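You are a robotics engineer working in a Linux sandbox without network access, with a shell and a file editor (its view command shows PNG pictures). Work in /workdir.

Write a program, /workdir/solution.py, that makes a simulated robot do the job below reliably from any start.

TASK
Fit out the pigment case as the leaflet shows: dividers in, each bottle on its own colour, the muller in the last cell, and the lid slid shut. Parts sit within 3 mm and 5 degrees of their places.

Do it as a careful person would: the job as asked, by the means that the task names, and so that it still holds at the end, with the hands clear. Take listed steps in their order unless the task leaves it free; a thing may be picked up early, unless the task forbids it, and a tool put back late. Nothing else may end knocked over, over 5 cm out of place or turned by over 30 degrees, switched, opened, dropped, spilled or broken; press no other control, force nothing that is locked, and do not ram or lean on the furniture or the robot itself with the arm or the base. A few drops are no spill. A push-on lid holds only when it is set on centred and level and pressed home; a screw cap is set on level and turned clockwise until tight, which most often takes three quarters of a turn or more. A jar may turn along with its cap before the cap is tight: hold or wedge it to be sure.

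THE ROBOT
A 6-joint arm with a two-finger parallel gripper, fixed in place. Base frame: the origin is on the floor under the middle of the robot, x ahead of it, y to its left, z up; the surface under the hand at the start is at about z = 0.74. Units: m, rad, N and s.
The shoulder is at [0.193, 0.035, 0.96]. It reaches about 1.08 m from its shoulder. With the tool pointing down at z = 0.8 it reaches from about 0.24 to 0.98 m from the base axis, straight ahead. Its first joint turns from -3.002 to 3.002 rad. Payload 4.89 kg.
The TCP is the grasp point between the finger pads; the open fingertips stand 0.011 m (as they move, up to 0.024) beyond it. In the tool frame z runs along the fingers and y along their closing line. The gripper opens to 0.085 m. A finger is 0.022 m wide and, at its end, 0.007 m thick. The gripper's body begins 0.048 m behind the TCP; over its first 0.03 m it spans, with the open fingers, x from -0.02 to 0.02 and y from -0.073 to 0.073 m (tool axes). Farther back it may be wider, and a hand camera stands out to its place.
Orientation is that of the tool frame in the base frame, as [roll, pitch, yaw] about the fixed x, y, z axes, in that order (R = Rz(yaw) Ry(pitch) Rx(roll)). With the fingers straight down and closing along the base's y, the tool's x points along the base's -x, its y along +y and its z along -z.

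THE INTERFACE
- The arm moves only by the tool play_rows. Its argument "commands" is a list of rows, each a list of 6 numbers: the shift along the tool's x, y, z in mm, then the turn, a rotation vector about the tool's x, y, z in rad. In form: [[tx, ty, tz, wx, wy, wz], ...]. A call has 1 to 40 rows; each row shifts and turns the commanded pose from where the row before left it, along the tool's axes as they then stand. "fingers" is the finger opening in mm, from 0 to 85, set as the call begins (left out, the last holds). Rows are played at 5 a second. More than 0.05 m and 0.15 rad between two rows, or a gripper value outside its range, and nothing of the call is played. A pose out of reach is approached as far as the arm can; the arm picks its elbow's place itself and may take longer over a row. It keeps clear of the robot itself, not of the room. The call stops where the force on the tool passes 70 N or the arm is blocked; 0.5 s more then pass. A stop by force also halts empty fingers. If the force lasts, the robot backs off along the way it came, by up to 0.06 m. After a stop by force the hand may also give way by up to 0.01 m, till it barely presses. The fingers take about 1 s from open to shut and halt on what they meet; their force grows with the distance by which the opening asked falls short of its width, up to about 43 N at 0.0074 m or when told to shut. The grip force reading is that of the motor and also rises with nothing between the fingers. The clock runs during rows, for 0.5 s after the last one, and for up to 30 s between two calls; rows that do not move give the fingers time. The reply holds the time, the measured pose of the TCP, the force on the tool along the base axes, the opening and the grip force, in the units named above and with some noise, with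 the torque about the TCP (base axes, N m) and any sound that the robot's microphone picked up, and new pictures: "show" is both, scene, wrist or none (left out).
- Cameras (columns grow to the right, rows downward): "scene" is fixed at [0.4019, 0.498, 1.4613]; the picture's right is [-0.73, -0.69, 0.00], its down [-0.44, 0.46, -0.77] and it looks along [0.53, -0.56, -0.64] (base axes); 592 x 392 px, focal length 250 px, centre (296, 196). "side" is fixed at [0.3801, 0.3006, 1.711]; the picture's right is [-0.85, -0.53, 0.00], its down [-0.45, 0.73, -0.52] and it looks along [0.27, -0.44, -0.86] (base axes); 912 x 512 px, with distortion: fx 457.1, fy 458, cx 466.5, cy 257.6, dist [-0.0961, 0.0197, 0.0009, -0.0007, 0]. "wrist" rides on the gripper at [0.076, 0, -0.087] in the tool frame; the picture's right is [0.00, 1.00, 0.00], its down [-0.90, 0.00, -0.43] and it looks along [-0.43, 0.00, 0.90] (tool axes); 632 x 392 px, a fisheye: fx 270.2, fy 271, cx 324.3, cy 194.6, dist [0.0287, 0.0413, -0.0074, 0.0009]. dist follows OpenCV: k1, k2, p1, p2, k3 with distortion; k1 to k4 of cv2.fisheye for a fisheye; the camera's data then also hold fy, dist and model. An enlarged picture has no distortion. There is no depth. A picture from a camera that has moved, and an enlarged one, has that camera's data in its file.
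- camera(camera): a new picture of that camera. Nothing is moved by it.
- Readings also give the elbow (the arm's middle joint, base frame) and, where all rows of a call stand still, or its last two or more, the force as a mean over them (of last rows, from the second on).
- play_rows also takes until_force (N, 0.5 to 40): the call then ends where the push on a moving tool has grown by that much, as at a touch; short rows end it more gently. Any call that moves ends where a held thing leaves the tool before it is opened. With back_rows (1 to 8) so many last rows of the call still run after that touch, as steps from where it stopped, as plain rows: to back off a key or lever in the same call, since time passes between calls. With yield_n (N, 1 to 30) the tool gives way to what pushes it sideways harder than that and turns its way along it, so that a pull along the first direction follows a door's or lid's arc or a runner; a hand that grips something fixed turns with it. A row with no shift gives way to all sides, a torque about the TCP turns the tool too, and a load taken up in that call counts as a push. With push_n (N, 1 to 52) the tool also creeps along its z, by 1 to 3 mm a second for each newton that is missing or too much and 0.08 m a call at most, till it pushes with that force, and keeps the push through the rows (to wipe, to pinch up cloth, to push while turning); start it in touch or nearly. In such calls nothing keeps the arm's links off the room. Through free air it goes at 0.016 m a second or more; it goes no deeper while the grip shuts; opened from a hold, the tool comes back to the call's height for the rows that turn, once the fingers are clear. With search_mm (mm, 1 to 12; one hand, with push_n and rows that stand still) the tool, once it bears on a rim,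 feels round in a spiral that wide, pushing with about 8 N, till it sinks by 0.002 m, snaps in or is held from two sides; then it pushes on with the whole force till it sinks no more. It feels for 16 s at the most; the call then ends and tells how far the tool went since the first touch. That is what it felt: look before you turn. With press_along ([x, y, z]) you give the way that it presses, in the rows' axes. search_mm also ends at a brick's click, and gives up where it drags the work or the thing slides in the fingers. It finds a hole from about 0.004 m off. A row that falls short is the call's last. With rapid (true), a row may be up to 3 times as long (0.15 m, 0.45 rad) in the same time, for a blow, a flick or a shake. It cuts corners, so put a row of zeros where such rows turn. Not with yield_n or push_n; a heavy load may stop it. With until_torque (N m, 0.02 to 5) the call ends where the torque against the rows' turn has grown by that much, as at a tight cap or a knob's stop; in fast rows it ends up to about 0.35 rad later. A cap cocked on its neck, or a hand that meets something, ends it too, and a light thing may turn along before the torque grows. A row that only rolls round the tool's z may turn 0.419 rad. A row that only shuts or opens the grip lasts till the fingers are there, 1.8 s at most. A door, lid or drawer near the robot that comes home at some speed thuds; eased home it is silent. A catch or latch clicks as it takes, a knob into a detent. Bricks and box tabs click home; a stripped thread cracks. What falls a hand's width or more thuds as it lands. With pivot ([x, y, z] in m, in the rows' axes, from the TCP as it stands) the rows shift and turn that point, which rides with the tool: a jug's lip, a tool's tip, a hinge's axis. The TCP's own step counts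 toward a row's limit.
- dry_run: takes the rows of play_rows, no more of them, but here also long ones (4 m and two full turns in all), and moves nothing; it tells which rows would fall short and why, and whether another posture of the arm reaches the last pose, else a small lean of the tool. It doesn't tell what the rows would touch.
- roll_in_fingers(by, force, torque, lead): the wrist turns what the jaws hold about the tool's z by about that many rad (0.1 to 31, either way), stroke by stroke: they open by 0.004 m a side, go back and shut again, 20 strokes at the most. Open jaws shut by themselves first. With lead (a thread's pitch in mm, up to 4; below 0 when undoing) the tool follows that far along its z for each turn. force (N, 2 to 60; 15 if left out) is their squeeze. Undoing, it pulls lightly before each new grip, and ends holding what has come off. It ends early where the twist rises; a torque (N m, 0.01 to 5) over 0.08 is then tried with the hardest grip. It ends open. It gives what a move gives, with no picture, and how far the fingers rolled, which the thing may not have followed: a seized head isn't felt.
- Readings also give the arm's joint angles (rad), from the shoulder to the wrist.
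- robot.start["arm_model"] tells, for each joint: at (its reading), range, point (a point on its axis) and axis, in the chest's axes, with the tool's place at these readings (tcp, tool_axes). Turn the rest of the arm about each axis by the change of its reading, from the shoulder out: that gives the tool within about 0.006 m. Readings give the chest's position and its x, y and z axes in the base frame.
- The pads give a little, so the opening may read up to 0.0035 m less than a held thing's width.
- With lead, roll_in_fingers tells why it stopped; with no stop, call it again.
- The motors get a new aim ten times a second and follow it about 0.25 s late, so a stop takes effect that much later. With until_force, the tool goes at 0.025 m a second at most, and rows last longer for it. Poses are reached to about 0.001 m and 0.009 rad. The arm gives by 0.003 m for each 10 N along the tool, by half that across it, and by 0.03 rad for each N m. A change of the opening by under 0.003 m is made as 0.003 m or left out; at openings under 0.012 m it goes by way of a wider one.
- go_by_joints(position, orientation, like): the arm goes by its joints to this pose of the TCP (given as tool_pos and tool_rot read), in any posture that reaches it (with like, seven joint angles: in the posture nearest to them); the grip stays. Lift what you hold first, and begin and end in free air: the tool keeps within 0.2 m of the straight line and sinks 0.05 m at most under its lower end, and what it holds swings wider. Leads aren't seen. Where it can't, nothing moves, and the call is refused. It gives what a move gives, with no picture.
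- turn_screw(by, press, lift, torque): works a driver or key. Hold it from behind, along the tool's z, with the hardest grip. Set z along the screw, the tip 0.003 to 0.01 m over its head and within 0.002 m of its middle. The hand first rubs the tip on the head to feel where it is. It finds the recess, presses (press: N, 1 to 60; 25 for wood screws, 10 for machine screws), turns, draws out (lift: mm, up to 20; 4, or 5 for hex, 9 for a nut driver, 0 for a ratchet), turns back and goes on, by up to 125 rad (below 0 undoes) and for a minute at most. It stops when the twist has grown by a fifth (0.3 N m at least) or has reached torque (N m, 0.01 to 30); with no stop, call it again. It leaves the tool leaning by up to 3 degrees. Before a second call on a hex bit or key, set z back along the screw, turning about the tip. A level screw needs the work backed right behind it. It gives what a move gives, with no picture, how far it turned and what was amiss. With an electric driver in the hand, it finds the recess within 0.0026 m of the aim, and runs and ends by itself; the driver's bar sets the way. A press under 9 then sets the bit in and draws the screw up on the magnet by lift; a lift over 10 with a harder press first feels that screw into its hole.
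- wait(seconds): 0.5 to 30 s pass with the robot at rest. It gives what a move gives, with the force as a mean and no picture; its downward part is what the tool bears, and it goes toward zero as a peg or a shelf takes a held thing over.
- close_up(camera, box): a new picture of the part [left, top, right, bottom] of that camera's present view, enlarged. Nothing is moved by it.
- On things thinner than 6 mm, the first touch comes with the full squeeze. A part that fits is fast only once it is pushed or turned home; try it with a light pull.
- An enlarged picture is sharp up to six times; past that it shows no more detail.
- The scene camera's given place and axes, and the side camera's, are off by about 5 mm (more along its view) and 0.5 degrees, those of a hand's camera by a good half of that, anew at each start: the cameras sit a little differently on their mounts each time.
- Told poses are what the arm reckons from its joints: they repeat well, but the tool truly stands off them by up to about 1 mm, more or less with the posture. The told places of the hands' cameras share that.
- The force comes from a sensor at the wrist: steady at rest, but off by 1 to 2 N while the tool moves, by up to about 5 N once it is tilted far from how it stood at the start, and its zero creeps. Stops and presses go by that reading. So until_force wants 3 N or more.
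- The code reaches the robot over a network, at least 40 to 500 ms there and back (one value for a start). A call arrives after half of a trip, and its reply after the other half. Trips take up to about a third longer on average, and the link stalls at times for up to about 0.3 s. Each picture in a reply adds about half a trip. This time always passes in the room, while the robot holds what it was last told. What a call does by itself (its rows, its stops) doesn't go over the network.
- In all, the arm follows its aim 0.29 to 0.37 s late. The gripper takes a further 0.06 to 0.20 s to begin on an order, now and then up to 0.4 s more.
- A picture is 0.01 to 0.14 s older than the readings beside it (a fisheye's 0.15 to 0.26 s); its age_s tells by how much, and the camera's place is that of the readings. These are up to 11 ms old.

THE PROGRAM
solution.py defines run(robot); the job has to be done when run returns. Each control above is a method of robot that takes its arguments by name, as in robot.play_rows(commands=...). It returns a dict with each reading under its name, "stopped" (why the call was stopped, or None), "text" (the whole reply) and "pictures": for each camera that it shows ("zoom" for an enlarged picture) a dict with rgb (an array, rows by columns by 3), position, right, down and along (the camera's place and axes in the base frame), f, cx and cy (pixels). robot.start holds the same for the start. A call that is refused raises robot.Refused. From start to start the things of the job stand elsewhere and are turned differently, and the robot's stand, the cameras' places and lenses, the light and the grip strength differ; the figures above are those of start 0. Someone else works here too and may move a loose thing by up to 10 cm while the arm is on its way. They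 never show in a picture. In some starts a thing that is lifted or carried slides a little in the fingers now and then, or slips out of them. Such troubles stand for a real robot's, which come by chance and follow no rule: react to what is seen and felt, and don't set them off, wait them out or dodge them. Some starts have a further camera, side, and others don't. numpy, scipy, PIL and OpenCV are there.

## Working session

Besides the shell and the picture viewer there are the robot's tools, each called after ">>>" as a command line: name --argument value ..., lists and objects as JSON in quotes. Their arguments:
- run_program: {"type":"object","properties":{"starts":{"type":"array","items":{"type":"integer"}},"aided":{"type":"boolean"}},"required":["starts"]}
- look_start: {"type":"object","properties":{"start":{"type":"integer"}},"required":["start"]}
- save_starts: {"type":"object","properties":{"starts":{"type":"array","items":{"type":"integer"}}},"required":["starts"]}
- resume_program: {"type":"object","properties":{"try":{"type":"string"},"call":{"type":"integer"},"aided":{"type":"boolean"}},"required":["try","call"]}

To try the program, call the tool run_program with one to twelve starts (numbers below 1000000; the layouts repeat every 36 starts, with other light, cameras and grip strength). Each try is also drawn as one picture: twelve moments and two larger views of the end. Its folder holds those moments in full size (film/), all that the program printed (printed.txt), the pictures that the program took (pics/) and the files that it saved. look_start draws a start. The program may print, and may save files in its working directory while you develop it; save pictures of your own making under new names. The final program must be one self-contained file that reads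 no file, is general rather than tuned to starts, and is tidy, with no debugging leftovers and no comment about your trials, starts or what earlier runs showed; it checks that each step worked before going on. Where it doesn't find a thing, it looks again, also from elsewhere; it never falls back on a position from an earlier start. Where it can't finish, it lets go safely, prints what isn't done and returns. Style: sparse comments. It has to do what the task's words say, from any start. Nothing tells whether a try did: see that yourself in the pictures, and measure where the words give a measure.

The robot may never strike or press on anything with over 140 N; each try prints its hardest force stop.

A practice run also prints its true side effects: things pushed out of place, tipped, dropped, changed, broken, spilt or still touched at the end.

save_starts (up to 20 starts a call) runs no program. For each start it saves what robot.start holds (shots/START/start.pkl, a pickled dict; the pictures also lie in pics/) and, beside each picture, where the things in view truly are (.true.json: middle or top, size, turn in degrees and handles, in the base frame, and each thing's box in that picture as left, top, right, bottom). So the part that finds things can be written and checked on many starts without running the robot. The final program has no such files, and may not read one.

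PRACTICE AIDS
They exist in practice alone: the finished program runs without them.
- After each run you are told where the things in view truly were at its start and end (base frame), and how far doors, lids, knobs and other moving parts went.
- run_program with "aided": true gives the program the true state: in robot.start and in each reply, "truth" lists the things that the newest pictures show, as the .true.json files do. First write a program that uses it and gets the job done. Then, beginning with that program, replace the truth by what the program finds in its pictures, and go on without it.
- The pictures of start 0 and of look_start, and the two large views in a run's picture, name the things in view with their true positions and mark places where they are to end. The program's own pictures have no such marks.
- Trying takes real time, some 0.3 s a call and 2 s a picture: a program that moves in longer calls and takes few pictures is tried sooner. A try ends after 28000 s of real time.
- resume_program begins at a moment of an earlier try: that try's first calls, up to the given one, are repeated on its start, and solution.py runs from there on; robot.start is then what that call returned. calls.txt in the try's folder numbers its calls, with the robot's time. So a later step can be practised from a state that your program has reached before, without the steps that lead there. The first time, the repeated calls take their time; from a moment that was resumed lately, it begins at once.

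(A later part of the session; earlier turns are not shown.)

```bash
cd /workdir && cat src/h_job.py
```

```text
class Job:
    """The steps of the leaflet."""

    def __init__(self, arm, bench, parts):
        self.arm, self.bench = arm, bench
        self.held = None
        bench.parts = parts
        for part, rest in zip(parts, RACKS):
            part.pose = bench.case @ rest
        parts[-1].pose = bench.case @ LID_REST
        bench.face(apply(bench.case, [-0.15, -0.17, 0]), 0.36)
        learn_light(bench, arm.picture())

    def survey(self):
        """Looks for the missing parts: over the table from one place after another, and then in the case."""
        arm, bench = self.arm, self.bench
        places = [part.last for part in bench.missing() if part.last is not None]
        places += list(apply(bench.case, [(-0.27, -0.02, 0), (-0.1, -0.2, 0), (-0.3, 0.15, 0), (-0.38, -0.22, 0),
                                          (0.25, -0.15, 0), (0, 0, 0), (0, -0.35, 0)]))
        for place in itertools.takewhile(lambda _: bench.missing(), places):
            sightings = []
            with suppress(NoWay):
                bench.face(place, 0.38)
                chart = Chart(bench, arm.picture(), place, 0.36, [WHOLE_CASE])
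                sightings = [(*found, part) for part in bench.missing() for found in chart.sightings(part)]
            for _, point, part in sorted(sightings, key=first, reverse=True):
                if part.pose is None:
                    with suppress(NoWay):
                        part.pose = Look(bench, point, part.shape.size + 0.06).find(part)
        for x in itertools.takewhile(lambda _: bench.missing(), (-0.07, 0.07, 0)):
            look = Look(bench, apply(bench.case, [x, 0, 0.04]), 0.12)
            for part in bench.missing():
                part.pose = look.find(part)

    def check(self, part):
        """Looks at the part where it is thought to be."""
        bench, pose, half = self.bench, part.pose, part.shape.size + 0.06
        if bench.is_home(part, pose):
            sure, seen = Look(bench, part.middle, half, [(5, 0)]).confirm(part, pose, 1.5 * MM)
            if sure >= 1 and bench.is_home(part, seen):
                part.pose = seen
                return
        part.last = part.middle
        part.pose = Look(bench, part.middle, half).find(part, [pose])

    def take(self, part, grasp, gap, pose):
        arm, bench, back = self.arm, self.bench, shift(z=-0.02)
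        bench.travel(bench.overhead(pose @ grasp.pose @ back), gap=gap)
        hover = arm.aim
        sure, pose = Look(bench, part.middle, part.shape.size + 0.03, ()).confirm(part, pose, 1.5 * MM)
        if sure < 0.9:
            raise Trouble("it is not where it was")
        part.pose, tool = pose, pose @ grasp.pose
        if arm.move(tool @ back, feel=5):
            arm.move(hover)
            raise Trouble("the hand met something")
        if not arm.move(tool, feel=5, pace=0.01) or norm((arm.pose - tool)[:3, 3]) < 2.5 * MM:
            arm.grip(0)
        if abs(arm.gap - grasp.width) > 3.5 * MM:
            arm.grip(gap)
            arm.move(tool @ back, hover, pace=0.02)
            raise Trouble("the grip missed")
        self.held = inv(arm.pose) @ pose
        if grasp.width < 0.01:
            pads, normal = shift(z=fingertip(grasp.width)), self.held[:3, 1]
            self.held = pads @ swing(normal, Y * np.sign(normal[1])) @ inv(pads) @ self.held
            self.held[1, 3] = 0
        part.lose()

    def lift(self):
        """Lifts the held part clear of a rack, keeping to the plane of the pads."""
        closing = self.arm.aim[:3, 1] * (self.arm.gap < 0.01)
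        self.arm.move(shift(*0.018 * (Z - closing * closing[2])) @ self.arm.aim, pace=0.005)

    def holds(self):
        return self.held is not None and self.arm.gap > 1.2 * MM

    def locate(self, outline, view):
        """The case's pose by the edges of the case or of a rack."""
        bench = self.bench
        fitted = [part for part in bench.parts if part.done]
        for part in fitted:
            view.hide(apply(part.pose, part.shape.skin))
        near, far = (fit(outline, bench.case, [view], np.array([play, play, 0.5, 1, 1, 2.5 * play]) * MM,
                         (2 * play, play, 1.2, 1)) for play in (2, 5))
        case, edges = far if far[1] > near[1] + 0.1 else near
        if edges < 0.5:
            raise Trouble("its place is not seen")
        if outline is case_outline:
            moved = bench.case @ nudge(six_of(inv(bench.case) @ case) * [1, 1, 0, 0, 0, 1]) @ inv(bench.case)
            bench.case = moved @ bench.case
            for part in fitted:
                part.pose = moved @ part.pose
        return case

    def sight(self, part, seat):
        """Sees how the part sits in the fingers, and gives the tool's pose that has it in the seat."""
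        arm, bench, shape = self.arm, self.bench, part.shape
        pose, in_case = arm.pose @ self.held, seat.outline is case_outline
        view = arm.picture(apply(arm.pose, [0.025, 0, 0.03]), 0.13)
        aims = {LID: [(-X * 0.09, 0.1)], SHORT: [(shape.middle, 0.075)]}.get(shape, [])
        views = [view] + [arm.picture(apply(pose, point), half) for point, half in aims]
        pads, trials = arm.pose @ shift(z=fingertip(arm.gap) - 0.006), []
        for play, doubt in ((0.4, 0), (2, 0.03), (5, 0.1)):
            spread = np.array([play, 0.5, 0.2 + play / 2, 8, 20 * play, 8]) * MM
            seen, edges = refit(shape, pose, views, spread, (1.2 + 2 * play, 1 + play / 2, 1, 0.7), pads)
            trials.append((edges - doubt, seen))
        edges, pose = max(trials, key=first)
        if edges > 0.6:
            self.held = inv(arm.pose) @ pose
        elif in_case or not self.holds():
            raise Trouble("it is not seen in the fingers")
        view.hide(apply(pose, shape.skin))
        case = self.locate(seat.outline, view) if seat.outline else bench.case
        tool = case @ seat.pose @ inv(self.held)
        if arm.posture(tool)[0] > arm.length or bench.clearance(tool, arm.gap, part) < -2.5 * MM:
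            raise Trouble("it has slid too far in the fingers")
        return tool

    def steady(self, part, goal, tolerance):
        """Makes runs at a tool pose till the held part is within the tolerance (mm, along its own axes)."""
        arm, skin = self.arm, part.shape.skin
        for attempt in range(6):
            if attempt:
                arm.move(shift(z=3 * MM) @ goal @ turn([0.012] * 3))
            arm.move(goal)
            error = apply(inv(goal @ self.held) @ arm.pose @ self.held, skin) - skin
            if (np.abs(error) < np.multiply(tolerance, MM * (1 + 0.15 * attempt))).all():
                break

    def grope(self, tool, slack):
        """Taps a divider across the rails that it has met, till it goes between them."""
        arm, across = self.arm, self.bench.case[:3, 1]
        for side in (1, -1, 2, -2, 3, -3, 4, -4):
            aside = shift(*across * side * 0.9 * MM) @ tool
            arm.move(shift(z=4 * MM) @ arm.aim, shift(z=0.014) @ aside)
            arm.move(shift(z=-7 * MM) @ aside, feel=4, pace=0.02)
            if arm.pose[2, 3] - tool[2, 3] < slack:
                break

    def lower(self, part, seat):
        arm, bench, shape = self.arm, self.bench, part.shape
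        above = bench.clear_of(seat, shift(z=4 * MM))
        bench.travel(shift(z=6 * MM) @ above @ bench.case @ seat.pose @ inv(self.held), apply(self.held, shape.skin))
        for x, y in ((0, 0), (0, 0), (0, 0.85), (0, -0.85), (1.4, 0), (-1.4, 0), (0, 1.7), (0, -1.7)):
            tool = self.sight(part, seat._replace(pose=seat.pose @ shift(x * MM, y * MM)))
            self.steady(part, above @ tool, (0.8, 0.5 if part.racks else 0.8, 2))
            arm.move(shift(z=-7 * MM) @ tool, feel=4, pace=0.02)
            if seat.outline not in (None, case_outline) and seat.slack < arm.pose[2, 3] - tool[2, 3] < 0.014:
                self.grope(tool, seat.slack)
            elif part.racks and 2.5 * MM < arm.pose[2, 3] - tool[2, 3] < 0.016:
                arm.move(shift(z=-0.01) @ tool, feel=10, pace=0.003)
            if arm.pose[2, 3] - tool[2, 3] < seat.slack:
                return
            arm.move(above @ tool, pace=0.02)
        raise Trouble("it does not go in")

    def shove(self, tool):
        """Slides the held lid up to its stop, and tells whether that came at this tool pose."""
        arm, along = self.arm, self.bench.case[:3, 0]
        if not arm.move(shift(*along * 0.004) @ tool, feel=5, pace=0.02):
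            arm.move(shift(*along * -0.004) @ tool, feel=4, pace=MM)
        return (arm.pose - tool)[:3, 3] @ along < 2 * MM

    def slide(self, part, seat):
        arm, bench = self.arm, self.bench
        outside = bench.clear_of(seat, np.eye(4))
        bench.travel(outside @ bench.case @ seat.pose @ inv(self.held), apply(self.held, part.shape.skin))
        for y, z in ((0, 0), (0, 1), (0, -1), (1.2, 0), (-1.2, 0), (0, 2), (0, -2), (0, 3)):
            tool = self.sight(part, seat._replace(pose=seat.pose @ shift(0, y * MM, z * MM)))
            self.steady(part, outside @ tool, (2, 0.8, 0.8))
            if self.shove(tool):
                return
            arm.move(outside @ tool, pace=0.015)
        raise Trouble("it does not slide in")

    def release(self, part):
        arm = self.arm
        part.pose, self.held = arm.pose @ self.held, None
        arm.grip(opening(arm.gap))
        ways = shift(z=0.025) @ arm.aim, arm.aim @ shift(z=-0.025)
        arm.move(max(ways, key=lambda pose: self.bench.clearance(pose, 0) + arm.reaches(pose, 0)), pace=0.01)

    def drag(self, part):
        """Draws a part out of a tight spot under the fingertips."""
        arm, bench = self.arm, self.bench
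        tool, shifts = plan_drag(bench, part)
        bench.balked.append(tool)
        bench.travel(shift(z=0.02) @ tool, gap=0)
        unloaded = arm.force[2]
        if arm.move(shift(z=-0.012) @ tool, feel=3.5, pace=0.003):
            arm.wipe(shifts, unloaded + 3.5)
        arm.move(shift(z=0.03) @ arm.aim, pace=0.01)
        part.pose = shift(*(arm.aim - tool)[:2, 3]) @ part.pose

    def carry(self, part, grasp, gap, pose, seat):
        arm, bench = self.arm, self.bench
        bench.balked.append(pose @ grasp.pose)
        self.take(part, grasp, gap, pose)
        bench.balked[-1] = bench.case @ seat.pose @ grasp.pose
        if part.racks and on_track(pose, bench.case @ seat.pose):
            way = apply(bench.case @ seat.pose, part.shape.middle) - part.last
            tool = shift(*pose[:3, 0] * (way @ pose[:3, 0])) @ arm.aim
            if part.shape is LID:
                self.shove(tool)
            else:
                arm.move(tool, feel=8, pace=0.004)
        else:
            self.lift()
            (self.lower if seat.out[2] else self.slide)(part, seat)
        self.release(part)
        bench.balked.pop()

    def let_go(self, part):
        """After a mishap, sets down what is still held, or notes where it has fallen."""
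        arm, bench, shape = self.arm, self.bench, part.shape
        arm.rest()
        pose = arm.pose @ self.held
        if shape is LID and bench.room(apply(pose, shape.skin)) < 0:
            self.release(part)
        for seats in stopovers(bench, part, pose):
            seat = self.holds() and best_seat(bench, part, inv(self.held), opening(arm.gap), seats)[1]
            if seat:
                with suppress(Trouble):
                    self.lower(part, seat)
                    self.release(part)
        for spot in free_spots(bench, part, pose[:3, 3], shape.size + 0.02) if self.holds() else []:
            with suppress(Trouble):
                tool = bench.rested(shape, placed(pose, apply(bench.case, spot))) @ inv(self.held)
                bench.travel(shift(z=0.04) @ tool, apply(self.held, shape.skin))
                break
        if self.holds():
            with suppress(Trouble):
                arm.move(shift(z=-0.01) @ bench.rested(shape, arm.aim @ self.held) @ inv(self.held), feel=4, pace=0.02)
            self.release(part)
        if self.held is not None:
            part.pose, self.held = bench.rested(shape, arm.pose @ self.held), None

    def fit_in(self, part):
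        """Works on a part till it is seen in its place."""
        part.done = False
        for attempt in range(24):
            try:
                if part.pose is not None and (attempt or part.racks):
                    self.check(part)
                if part.pose is None:
                    self.survey()
                if part.pose is None:
                    break
                if self.bench.is_home(part, part.pose):
                    part.done = True
                    return
                if step := plan(self.bench, part):
                    self.carry(part, *step)
                else:
                    self.drag(part)
            except Trouble as trouble:
                print(f"{part.name}: {trouble}")
                if self.held is not None:
                    with suppress(Trouble):
                        self.let_go(part)
        raise Trouble(f"the {part.name} is not found" if part.pose is None else f"the {part.name} cannot be fitted")

    def work(self):
        """Takes the steps in order, and looks the filled cells over before the lid goes on."""
        *contents, lid = self.bench.parts
        self.survey()
        for part in contents:
            self.fit_in(part)
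        look = Look(self.bench, apply(self.bench.case, Z * 0.04), 0.14, [(5, 0)])
        for part in contents:
            if part.name in CELLS and look.confirm(part, part.pose, 1.5 * MM)[0] < 1:
                self.check(part)
                self.fit_in(part)
        self.fit_in(lid)


def kit():
    """The parts in the leaflet's order."""
    def home(pose, slack=3 * MM):
        return Seat(pose, Z * (RIM + 4 * MM), slack, case_outline)

    racks = [Seat(pose, slack=5.5 * MM, outline=rack_outline(pose, half)) for pose, half in zip(RACKS, RACK_HALVES)]
    parts = [Part("long divider", LONG, "wood", home(np.eye(4)), racks[:1])]
    parts += [Part("short divider", SHORT, "wood", home(shift(x) @ turn(Z * 90 * DEG)), racks)
              for x in (-PITCH, 0, PITCH)]
    parts += [Part(name, MULLER if name == "muller" else BOTTLE, name, home(shift(*cell), 8 * MM))
              for name, cell in CELLS.items()]
    return parts + [Part("lid", LID, "yellow ochre", Seat(shift(0.003, 0, 0.0597), X * 0.227), [Seat(LID_REST)])]


def run(robot):
    arm, parts = Arm(robot), kit()
    try:
        job = Job(arm, find_case(arm), parts)
        try:
            job.work()
        finally:
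            if job.holds():
                arm.grip(opening(arm.gap))
            arm.move(job.bench.overhead(arm.aim, rise=0.05))
    except Trouble as trouble:
        print(f"Stopped: {trouble}.")
    undone = [part.name for part in parts if not part.done]
    print("Not done: " + ", ".join(undone) if undone else "The case is fitted out and shut.")
```

```bash
cd /workdir && cat dev/mk.sh dev/full.py dev/d2.py dev/cfg.py dev/why.py dev/ed.py; ls dev runs | head -120
```

```text
#!/bin/bash
cd /workdir; cat src/*.py dev/hooks.py $1 > solution.py && python3 -c "import ast;ast.parse(open('solution.py').read())"
import traceback
def _true(part,point):
    key={'muller':'muller','lid':'sliding lid'}.get(part.name,part.name)
    c=[t for t in STATE.get('truth') or [] if key in t['name']]
    return min(c,key=lambda t:norm(np.array(t['centre'])-point)) if c else None
def _cmp(part,pose):
    if pose is None: return 'None'
    m=apply(pose,part.shape.middle); t=_true(part,m); K=STATE['bench'].case
    s=f"at {apply(inv(K),m)*1000} tilt {np.arccos(min(1,pose[2,2]))/DEG:.1f}"
    return s+(f" ERR {(m-t['centre'])*1000} ttilt {t['tilt']}" if t else '')
def _wrap(cls,name,after):
    f=getattr(cls,name) if cls else globals()[name]
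    def g(*a,**k):
        t=_time.process_time(); r=f(*a,**k); after(r,_time.process_time()-t,*a); return r
    setattr(cls,name,g) if cls else globals().__setitem__(name,g)
_find0=Look.find
def _find1(s,p,hints=()):
    b=s.bench
    pickle.dump(dict(ns=[v.n for v in s.views],point=s.point,half=len(s.charts[0].seen)*Chart.STEP/2,i=b.parts.index(p),hints=hints,poses=[q.pose for q in b.parts],case=b.case,light=(b.cast,b.table_tint,b.light),balked=b.balked),open(f"f{STATE['calls']:04d}_{b.parts.index(p)}.pkl",'wb'))
    return _find0(s,p,hints)
Look.find=_find1
_wrap(Look,'find',lambda r,t,s,p,*a:log('FIND',p.name,_cmp(p,r),f'{t:.1f}s'))
_wrap(Look,'confirm',lambda r,t,s,p,q,*a:log('  confirm'+str(len(s.charts)),p.name,round(r[0],2),s.note,_cmp(p,r[1])))
_wrap(None,'plan_drag',lambda r,t,b,p:log('PLAN drag',apply(inv(b.case),r[0][:3,3])*1000,b.case[:3,:3].T@r[1][-1][:3,3]*1000,len(r[1]),f'{t:.1f}s'))
_wrap(None,'plan',lambda r,t,b,p:r and log('PLAN',p.name,'w',r[0].width,'cost',round(r[0].cost,1),'rel tilt',round(np.arccos(-r[0].pose[2,2])/DEG),'pick tilt',round(np.arccos(min(1,-(r[2]@r[0].pose)[2,2]))/DEG),'to',r[3].pose[:3,3]*1000,round(np.arccos(min(1,r[3].pose[2,2]))/DEG),f'{t:.1f}s'))
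_sight=Job.sight
def _sight2(self,part,seat):
    h,K=self.held,self.bench.case; STATE['fits']=[]
    try: return _sight(self,part,seat)
    finally: log('SIGHT',part.name,'slid',six_of(self.held@inv(h))*1000,'case',six_of(inv(K)@self.bench.case)[[0,1,5]]*1000,STATE['fits'][-4:],'true',_inhand(part),_cmp(part,self.arm.pose@self.held))
Job.sight=_sight2
_wrap(None,'fit',lambda r,t,*a:STATE.setdefault('fits',[]).append(round(r[1],2)))
_ji=Job.__init__
def _ji2(s,*a): STATE['job']=s; _ji(s,*a)
Job.__init__=_ji2
def _inhand(part):
    j=STATE['job']; m=apply(j.arm.pose@j.held,part.shape.middle); t=_true(part,m)
    return apply(inv(j.arm.pose),t['centre'])*1000 if t else None
_wrap(Job,'take',lambda r,t,s,p,*a:log('HELD',p.name,apply(s.held,p.shape.middle)*1000,'true',_inhand(p)))
_print=print
def print(*a,**k):
    if 'file' not in k: log('PRINT',*a)
    _print(*a,**k)
_run=run
def run(robot):
    try: _run(Spy(robot))
    except Exception: log(traceback.format_exc()); raise
    log('END cpu',_time.process_time())
# practice only: the whole job, with parts let go at random moments of their real carries
RATE={'long':.0,'short':.0,'round':.0,'lid':.0}; MOST={'long':2,'short':2,'round':1,'lid':2}; SKIP=()
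def _kind(p): return 'round' if p.name in CELLS else p.name.split()[0]
_call=Arm.call
def _call2(arm,name,**k):
    f=STATE.get('fuse')
    if name!='play_rows' or f is None or STATE['job'].held is None: return _call(arm,name,**k)
    rows=k['commands']
    if len(rows)<=f or 'until_force' in k:
        STATE['fuse']=max(0,f-len(rows)); return _call(arm,name,**k)
    STATE['fuse']=None; p=STATE['part']; p.drops=getattr(p,'drops',0)+1
    if f:
        r=_call(arm,name,commands=rows[:f])
        if r['stopped']: return r
    _call(arm,name,commands=rows[f:f+2],fingers=float(arm.gap/MM+12))
    r=dict(_call(arm,name,commands=[[0]*6]*3,fingers=0.0)); r['stopped']='the held thing left the tool'
    log('DROP',p.name,f); return r
Arm.call=_call2
_take=Job.take
def _take2(job,part,*a):
    STATE['fuse']=None; _take(job,part,*a); rng=STATE['rng']; STATE['part']=part
    if getattr(part,'drops',0)<MOST[_kind(part)] and rng.random()<RATE[_kind(part)]: STATE['fuse']=int(rng.integers(6,34))
Job.take=_take2
_fit=Job.fit_in
def _fit2(job,part):
    STATE.setdefault('rng',np.random.default_rng(int(job.arm.lens.rgb.sum())%100000+SEED))
    if _kind(part) in SKIP: return
    try:
        _fit(job,part)
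        if getattr(part,'drops',0): log('RESULT ok')
    except Trouble as e: log('RESULT FAIL'); job.bench.parts.remove(part) if part.pose is None else None
Job.fit_in=_fit2
def _work(job):
    job.survey()
    for p in list(job.bench.parts): job.fit_in(p)
Job.work=_work
def print(*a,**k):
    if 'file' in k: return _print(*a,**k)
    log('PRINT',*a)
    if a[0].startswith(('Not','The','Stop')): _print(*a)
SEED=1; RATE=dict(long=1,short=.8,round=.8,lid=1)
# why.py RUN_START:call ... : replays a find and tells what the planner had
exec(open('dev/lib.py').read())
src=open('src/g_plan.py').read(); f=src[src.index('def plan(bench'):src.index('def cheapest_path')]
exec(f.replace("    for seats in itertools.chain(","    globals().update(STARTS=starts)\n    for seats in itertools.chain("))
from collections import Counter
ims=[]
for a in sys.argv[1:]:
    run,c=a.split(':'); fn=glob.glob(f"runs/{run.replace('_','_start')}/f{int(c):04d}_*.pkl")[0]
    L,b,p,h=replay(fn); P=L.find(p,h); t,e,da=versus(L,p,P)
    ims+=[drawn(v,p.shape,P,400) for v in L.views[::2]]
    if P is None: print(a,'None',e); continue
    p.pose=P; b.balked=[]; t0=time.time(); r=plan(b,p)
    print(a,apply(inv(b.case),p.middle)*1000,'ttilt',t['tilt'],e,round(da,1),dict(Counter((g.use,round(g.width*1000)) for _,g,_,_ in STARTS)),'seats',[len(s) for s in stopovers(b,p,P)],r and (r[0].use,r[3].pose[:3,3]*1000),f'{time.time()-t0:.1f}s')
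sheet(ims,4,300)
def sub(f,*pairs):
    f='/workdir/'+f; s=open(f).read()
    for a,b in zip(pairs[::2],pairs[1::2]):
        assert s.count(a)==1,(f,s.count(a),a)
        s=s.replace(a,b)
    open(f,'w').write(s)
def block(f,start,end,new):
    f='/workdir/'+f; s=open(f).read(); a=s.index(start); b=s.index(end,a+1) if end else len(s)
    open(f,'w').write(s[:a]+new+s[b:])
dev:
base.py
br.py
cal0.py
cal1.py
cal2.npy
cal2.py
cal4.npy
cal8.npy
cfg.py
d1.py
d2.py
drop.py
e1.py
e2.py
e3.py
e4.py
e5.py
e6.py
ed.py
full.py
hooks.py
kin.py
lg.sh
lib.py
mk.sh
mont.py
par.sh
rg.sh
sh.py
t1.py
t10.py
t11.py
t12.py
t13.py
t14.py
t15.py
t16.py
t2.py
t3.py
t4.py
t5.py
t6.py
t7.py
t8.py
t9.py
why.py

runs:
002_start1
004_start2
005_start2
006_start2
007_start2
008_start4
008_start8
009_start4
010_start0
010_start19
010_start2
010_start27
010_start29
010_start4
010_start5
010_start9
011_start4
012_start2
013_start2
014_start4
015_start4
016_start4
016_start8
017_start25
018_start0
018_start2
018_start25
018_start29
018_start4
018_start8
019_start36
019_start38
019_start40
019_start61
019_start65
020_start38
020_start50
020_start65
021_start38
021_start50
021_start77
021_start83
022_start38
023_start100
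023_start101
023_start102
023_start103
023_start104
023_start105
023_start106
023_start107
023_start108
023_start109
023_start110
023_start111
024_start100
024_start105
024_start107
024_start83
025_start100
025_start105
025_start107
025_start83
026_start112
026_start113
026_start114
026_start115
026_start116
```

```bash
cd /workdir && cat dev/lib.py dev/br.py dev/t8.py dev/par.sh
```

```text
import pickle,sys,json,time,glob
sys.path.insert(0,'/workdir/dev')
import kin
exec(''.join(open(f).read() for f in sorted(glob.glob('/workdir/src/*.py'))))
np.set_printoptions(suppress=True,linewidth=220,precision=2)
def load(run,n):
    p,tool,gap,mount,lean,truth,case=pickle.load(open(f'/workdir/runs/{run}/v{n:03d}.pkl','rb'))[:7]
    p=dict(p); p['rgb']=cv2.imdecode(p['rgb'],1)
    v=View(p,tool,gap,mount,lean); v.truth=truth; v.case=case; return v
def true_case(s):
    o,K=kin.case(s%36); T=np.eye(4); T[:3,:3]=K; T[:3,3]=o+[0,0,.76]; return T
def img(v,g=.8): return (255*(v.rgb/255)**g).astype(np.uint8)[...,::-1].copy()
def dots(im,v,pts,col=(255,0,255),r=12):
    if len(pts)==0: return im
    for u in v.project(pts): cv2.circle(im,tuple(int(q) for q in np.clip(u*16,-1e6,1e6)),r,col,-1,cv2.LINE_AA,4)
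    return im
def sheet(ims,cols,w=None,name='pics/m.png'):
    if w: ims=[cv2.resize(i,(w,int(i.shape[0]*w/i.shape[1])),interpolation=cv2.INTER_AREA if w<i.shape[1] else cv2.INTER_CUBIC) for i in ims]
    H=max(i.shape[0] for i in ims);W=max(i.shape[1] for i in ims)
    out=np.zeros((H*((len(ims)+cols-1)//cols),W*cols,3),np.uint8)
    for k,i in enumerate(ims): out[H*(k//cols):H*(k//cols)+i.shape[0],W*(k%cols):W*(k%cols)+i.shape[1]]=i
    cv2.imwrite('/workdir/'+name,out)
class Fake:
    def __init__(s,n): s.start=pickle.load(open(f'/workdir/shots/{n}/start.pkl','rb'))
def crop(v,p,pts,r=40,z=6):
    u=v.project(p); im=img(v); M=np.array([[z,0,(r-u[0])*z],[0,z,(r-u[1])*z]],float)
    c=cv2.warpAffine(im,M,(int(2*r*z),int(2*r*z)),flags=cv2.INTER_CUBIC)
    for q in (v.project(pts) if len(pts) else []): cv2.circle(c,tuple(int(a) for a in np.clip(M@np.r_[q,1],-9e3,9e3)),2 if z>3 else 1,(255,0,255),-1)
    return c
import re
def vw(run,call): return load(run,int(re.findall(rf'\[{call}\] view (\d+)',open(f'runs/{run}/log.txt').read())[0]))
def offline(run,ns,half,point,known=()):
    vs=[load(run,n) for n in ns]
    for k in range(9,20):
        v0=load(run,k)
        if v0.fisheye is not None: break
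    b=Bench(None,v0.case); learn_light(b,v0); b.case=vs[0].case; b.parts=kit()
    for i,P in known: b.parts[i].pose=b.case@(b.parts[i].home.pose if P is None else P)
    L=Look.__new__(Look); L.bench=b; L.point=apply(b.case,point); L.views=vs; L.charts=[Chart(b,v,apply(b.case,point),half+.05) for v in vs]
    return L,b
def drawn(v,shape,P,w=480):
    im=img(v)
    if P is not None: dots(im,v,apply(P,shape.outline(apply(inv(P),v.eye))[0]),r=18)
    return cv2.resize(im,(w,w*im.shape[0]//im.shape[1]),interpolation=cv2.INTER_AREA)
def replay(f):
    d=pickle.load(open(f,'rb')); run=f.split('/')[-2]
    b=Bench(Arm(Fake(int(run.split('start')[1])%36)),d['case']); b.cast,b.table_tint,b.light=d['light']; b.parts=kit(); b.balked=d['balked']
    for p,P in zip(b.parts,d['poses']): p.pose=P
    L=Look.__new__(Look); L.bench=b; L.point=d['point']; L.views=[load(run,n) for n in d['ns']]; L.charts=[Chart(b,v,L.point,d['half']) for v in L.views]
    return L,b,b.parts[d['i']],d['hints']
def versus(L,p,P):
    key={'lid':'sliding lid'}.get(p.name,p.name); m=L.point if P is None else apply(P,p.shape.middle)
    c=[t for t in L.views[-1].truth or [] if key in t['name'] and all(o.shape is not p.shape or norm(o.middle-t['centre'])>.006 for o in L.bench.others(p))]
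    if not c: return None,None,None
    t=min(c,key=lambda t:norm(m-t['centre']))
    return t,(m-t['centre'])*1000,None if P is None else np.arccos(np.clip(P[2,2],-1,1))/DEG-t['tilt']
# brief story of a run: br.py RUN [from to]
import re,sys,glob,os
lo,hi=(int(sys.argv[2]),int(sys.argv[3])) if len(sys.argv)>2 else (0,1e9)
num=lambda s:','.join(f'{float(x):.0f}' for x in s.split())
for f in sorted(glob.glob(f'runs/{sys.argv[1]}*/log.txt')):
    out=[]; fine=0; on=len(sys.argv)>2
    for l in open(f):
        m=re.match(r'\[(\d+)\] (\w+) (.*)',l)
        if not m or not lo<=int(m[1])<=hi: continue
        c,k,r=m.groups(); v=re.findall(r'\[([^\]]*)\]',r); s=None
        if k=='DROP' or 'left the tool' in r: on=True
        if not on: continue
        if k=='DROP': s=f'\n@{c} {r[:22]}'
        elif k=='FIND':
            if not v: s='F-'
            else:
                t=re.search(r'tilt (\S+)',r)[1]; s=f'F({num(v[0])} t{float(t):.0f}'
                if len(v)>1:
                    e=max(abs(float(x)) for x in v[1].split()); tt=float(re.search(r'ttilt (\S+)',r)[1])
                    if e>3 or abs(tt-float(t))>8: s+=f' !e{e:.0f}/t{tt:.0f}@{c}'
                s+=')'
        elif k=='PLAN': s='drag('+num(v[1])+')' if r.startswith('drag') else f"w{float(re.search(r' w (\S+)',r)[1])*1000:.0f}>{num(v[0])}"
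        elif k=='PRINT': s=f'"{re.sub(r".*: ","",r.split(";")[0])[-18:]}"@{c}'
        elif k=='RESULT': s=r.upper()
        if s: out.append(s)
    print('==',f.split('/')[1]); 
    for line in ' '.join(out).split('\n'):
        if not line.strip(): continue
        if len(sys.argv)==2 and line.count('"')==0 and 'FAIL' not in line and '!e' not in line and 'F-' not in line and len(line)<200: fine+=1; continue
        W=int(os.environ.get('W',330)); print(line if len(line)<W+90 else line[:W]+' ... '+line[-80:])
    print('plain recoveries',fine)
exec(open('dev/lib.py').read())
class Dry(Arm):
    def move(s,*goals,pace=.04,gap=None,feel=None):
        if gap is not None: s.gap=gap
        for p in s.steps(goals,pace):
            st,roll,h,_=s.posture(p); o,sd,up=turn(Z*h)[:3,:3].T@p[:3,2]
            if st>s.length or abs(roll)>3.0 or abs(sd)>.96 or np.arctan2(o,-up)<-40*DEG: print('   !! limit',round(st-s.length,4),round(roll,2),round(sd,2),round(np.arctan2(o,-up)/DEG)); break
        s.aim=s.pose=goals[-1]
def layout(s,b,rng):
    parts=kit(); b.parts=parts; K=b.case
    for p,r in zip(parts,RACKS): p.pose=K@r
    parts[-1].pose=K@LID_REST
    for p in parts[4:12]:
        t=[t for t in kin.truth(s) if p.name in t['name']]
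        if not t: p.pose=K@p.home.pose; continue
        t=t[0]; c=apply(inv(K),t['centre']); out=c[:2]-np.clip(c[:2],[-.35,-.17],[.41,.09])
        az=np.arctan2(out[1],out[0])+(rng.normal()*(.5 if t['tilt']>100 else .1) if t['tilt']>40 else 0)
        p.pose=b.rested(p.shape,K@shift(*c)@turn(Z*az)@turn(Y*t['tilt']*DEG)@shift(z=-.026))
    return parts
def dry(arm,b,p):
    out=''
    for k in range(5):
        g,gap,pose,seat=plan(b,p); tool=pose@g.pose; held=inv(g.pose)
        b.travel(b.overhead(tool@shift(z=-.02)),gap=gap); arm.move(tool,gap=g.width)
        c1=b.clearance(tool,gap,p); t0=np.arccos(min(1,p.pose[2,2]))/DEG; p.pose=None; arm.move(shift(z=.014)@tool)
        goal=b.case@seat.pose@g.pose; c2=b.clearance(goal,opening(g.width),p)
        b.travel(b.clear_of(seat,goal),apply(held,p.shape.skin)); arm.move(goal); p.pose=goal@held; arm.move(shift(z=.02)@goal)
        out+=f"[{t0:.0f}: {np.arccos(min(1,-tool[2,2]))/DEG:.0f}/{np.arccos(min(1,-goal[2,2]))/DEG:.0f} w{g.width*1000:.0f} c{c1*1000:.1f}/{c2*1000:.1f}]"
        if np.allclose(seat.pose[:3,3],p.home.pose[:3,3]): return out,k,min(c1,c2)
    return out+' LOOP',9,0
if __name__=='__main__':
  for s in eval(sys.argv[1]):
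    arm=Dry(Fake(s)); b=Bench(arm,true_case(s)); t=time.time(); line_=f'{s}:'
    for p in layout(s,b,np.random.default_rng(s)):
        try:
            b.face(p.middle,.25); out,k,c=dry(arm,b,p)
            if k>1 or c<.0025 or len(sys.argv)>2: line_+=f' {p.name[:5]}{out}'
            elif k: line_+=f' {p.name[:5]}+'
        except Trouble as e: line_+=f' {p.name} TROUBLE {e}'; p.pose=b.case@p.home.pose
    print(line_,f'{time.time()-t:.0f}s',flush=True)
#!/bin/bash
export OMP_NUM_THREADS=1; cd /workdir; python3 $1 "range(18)" > /tmp/a.txt 2>&1 & python3 $1 "range(18,36)" > /tmp/b.txt 2>&1; wait; cat /tmp/a.txt /tmp/b.txt
```

```bash
cd /workdir && cat dev/hooks.py | head -70; python3 dev/why.py 026_112:111 026_114:102 026_116:108 026_116:119 026_113:150 026_113:408
```

```text
import pickle, time as _time
np.set_printoptions(suppress=True, linewidth=220, precision=1)
LOG = open('log.txt', 'w')
STATE = {'n': 0, 'calls': 0}
def log(*a): print(f"[{STATE['calls']}]", *a, file=LOG, flush=True)
_vinit = View.__init__
def _view_init(self, picture, tool, gap, mount, lean):
    _vinit(self, picture, tool, gap, mount, lean)
    self.n = STATE['n']; STATE['n'] += 1
    p = dict(picture); p['rgb'] = cv2.imencode('.png', picture['rgb'])[1]
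    pickle.dump((p, tool, gap, mount, lean, STATE.get('truth'), STATE.get('bench') and STATE['bench'].case), open(f'v{self.n:03d}.pkl', 'wb'))
    log('view', self.n)
View.__init__ = _view_init
_binit = Bench.__init__
def _bench_init(self, *a):
    _binit(self, *a); STATE['bench'] = self
Bench.__init__ = _bench_init
class Spy:
    def __init__(self, robot):
        self._r = robot; self.start = robot.start; self.Refused = robot.Refused
    def __getattr__(self, name):
        def call(**kw):
            r = getattr(self._r, name)(**kw); STATE['calls'] += 1
            if r.get('truth') is not None: STATE['truth'] = r['truth']
            if 'tool_pos' in r:
                extra = [l for l in r['text'].split('\n') if l.split(':')[0] not in ('time','tool_pos','tool_rot','contact_force','ft_torque','finger_gap','finger_force','joint angles','elbow','chest position','chest axes','mean force',"joints allow a turn about the tool's z of")]
                log('   .', name, len(kw.get('commands', [])), {k: (round(v,1) if isinstance(v,float) else v) for k, v in kw.items() if k != 'commands'}, r['tool_pos'], 'F', r.get('mean force', r['contact_force']), 'T', r['ft_torque'], 'g', r['finger_gap'], r['finger_force'], [e[:40] if 'as was asked' in e else e for e in extra] or '')
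            return r
        return call
026_112:111 [   9.33 -162.64    4.99] ttilt 104 [ 0.73  0.62 -0.28] -1.3 {('fit', 34): 15, ('lay', 34): 24, ('lay', 32): 5} seats [1, 0, 2, 0] None 0.9s
026_114:102 [  1.27 -69.97  14.61] ttilt 17 [ 0.94 -0.14  2.84] 0.2 {} seats [1, 0, 2, 2] None 1.3s
026_116:108 [  -4.17 -128.21    6.48] ttilt 73 [0.26 0.66 1.11] -9.6 {('draw', 5): 4, ('lay', 34): 2, ('lay', 32): 12, ('lay', 33): 10} seats [1, 0, 2, 0] None 1.2s
026_116:119 [  35.42 -129.51    5.87] ttilt 73 [-1.01  1.07  0.5 ] 2.0 {('fit', 34): 4, ('lay', 34): 24, ('lay', 32): 9} seats [1, 0, 2, 0] None 1.4s
026_113:150 [341.57   3.82   1.53] ttilt 120 [ 1.32 -0.45 -0.64] 0.9 {} seats [1, 1, 0, 2, 6] None 0.9s
026_113:408 [268.15  12.     1.75] ttilt 122 [-0.62 -0.13 -0.42] -7.2 {('lay', 34): 5, ('lay', 33): 11} seats [1, 1, 1, 0, 2, 6] None 1.6s
```

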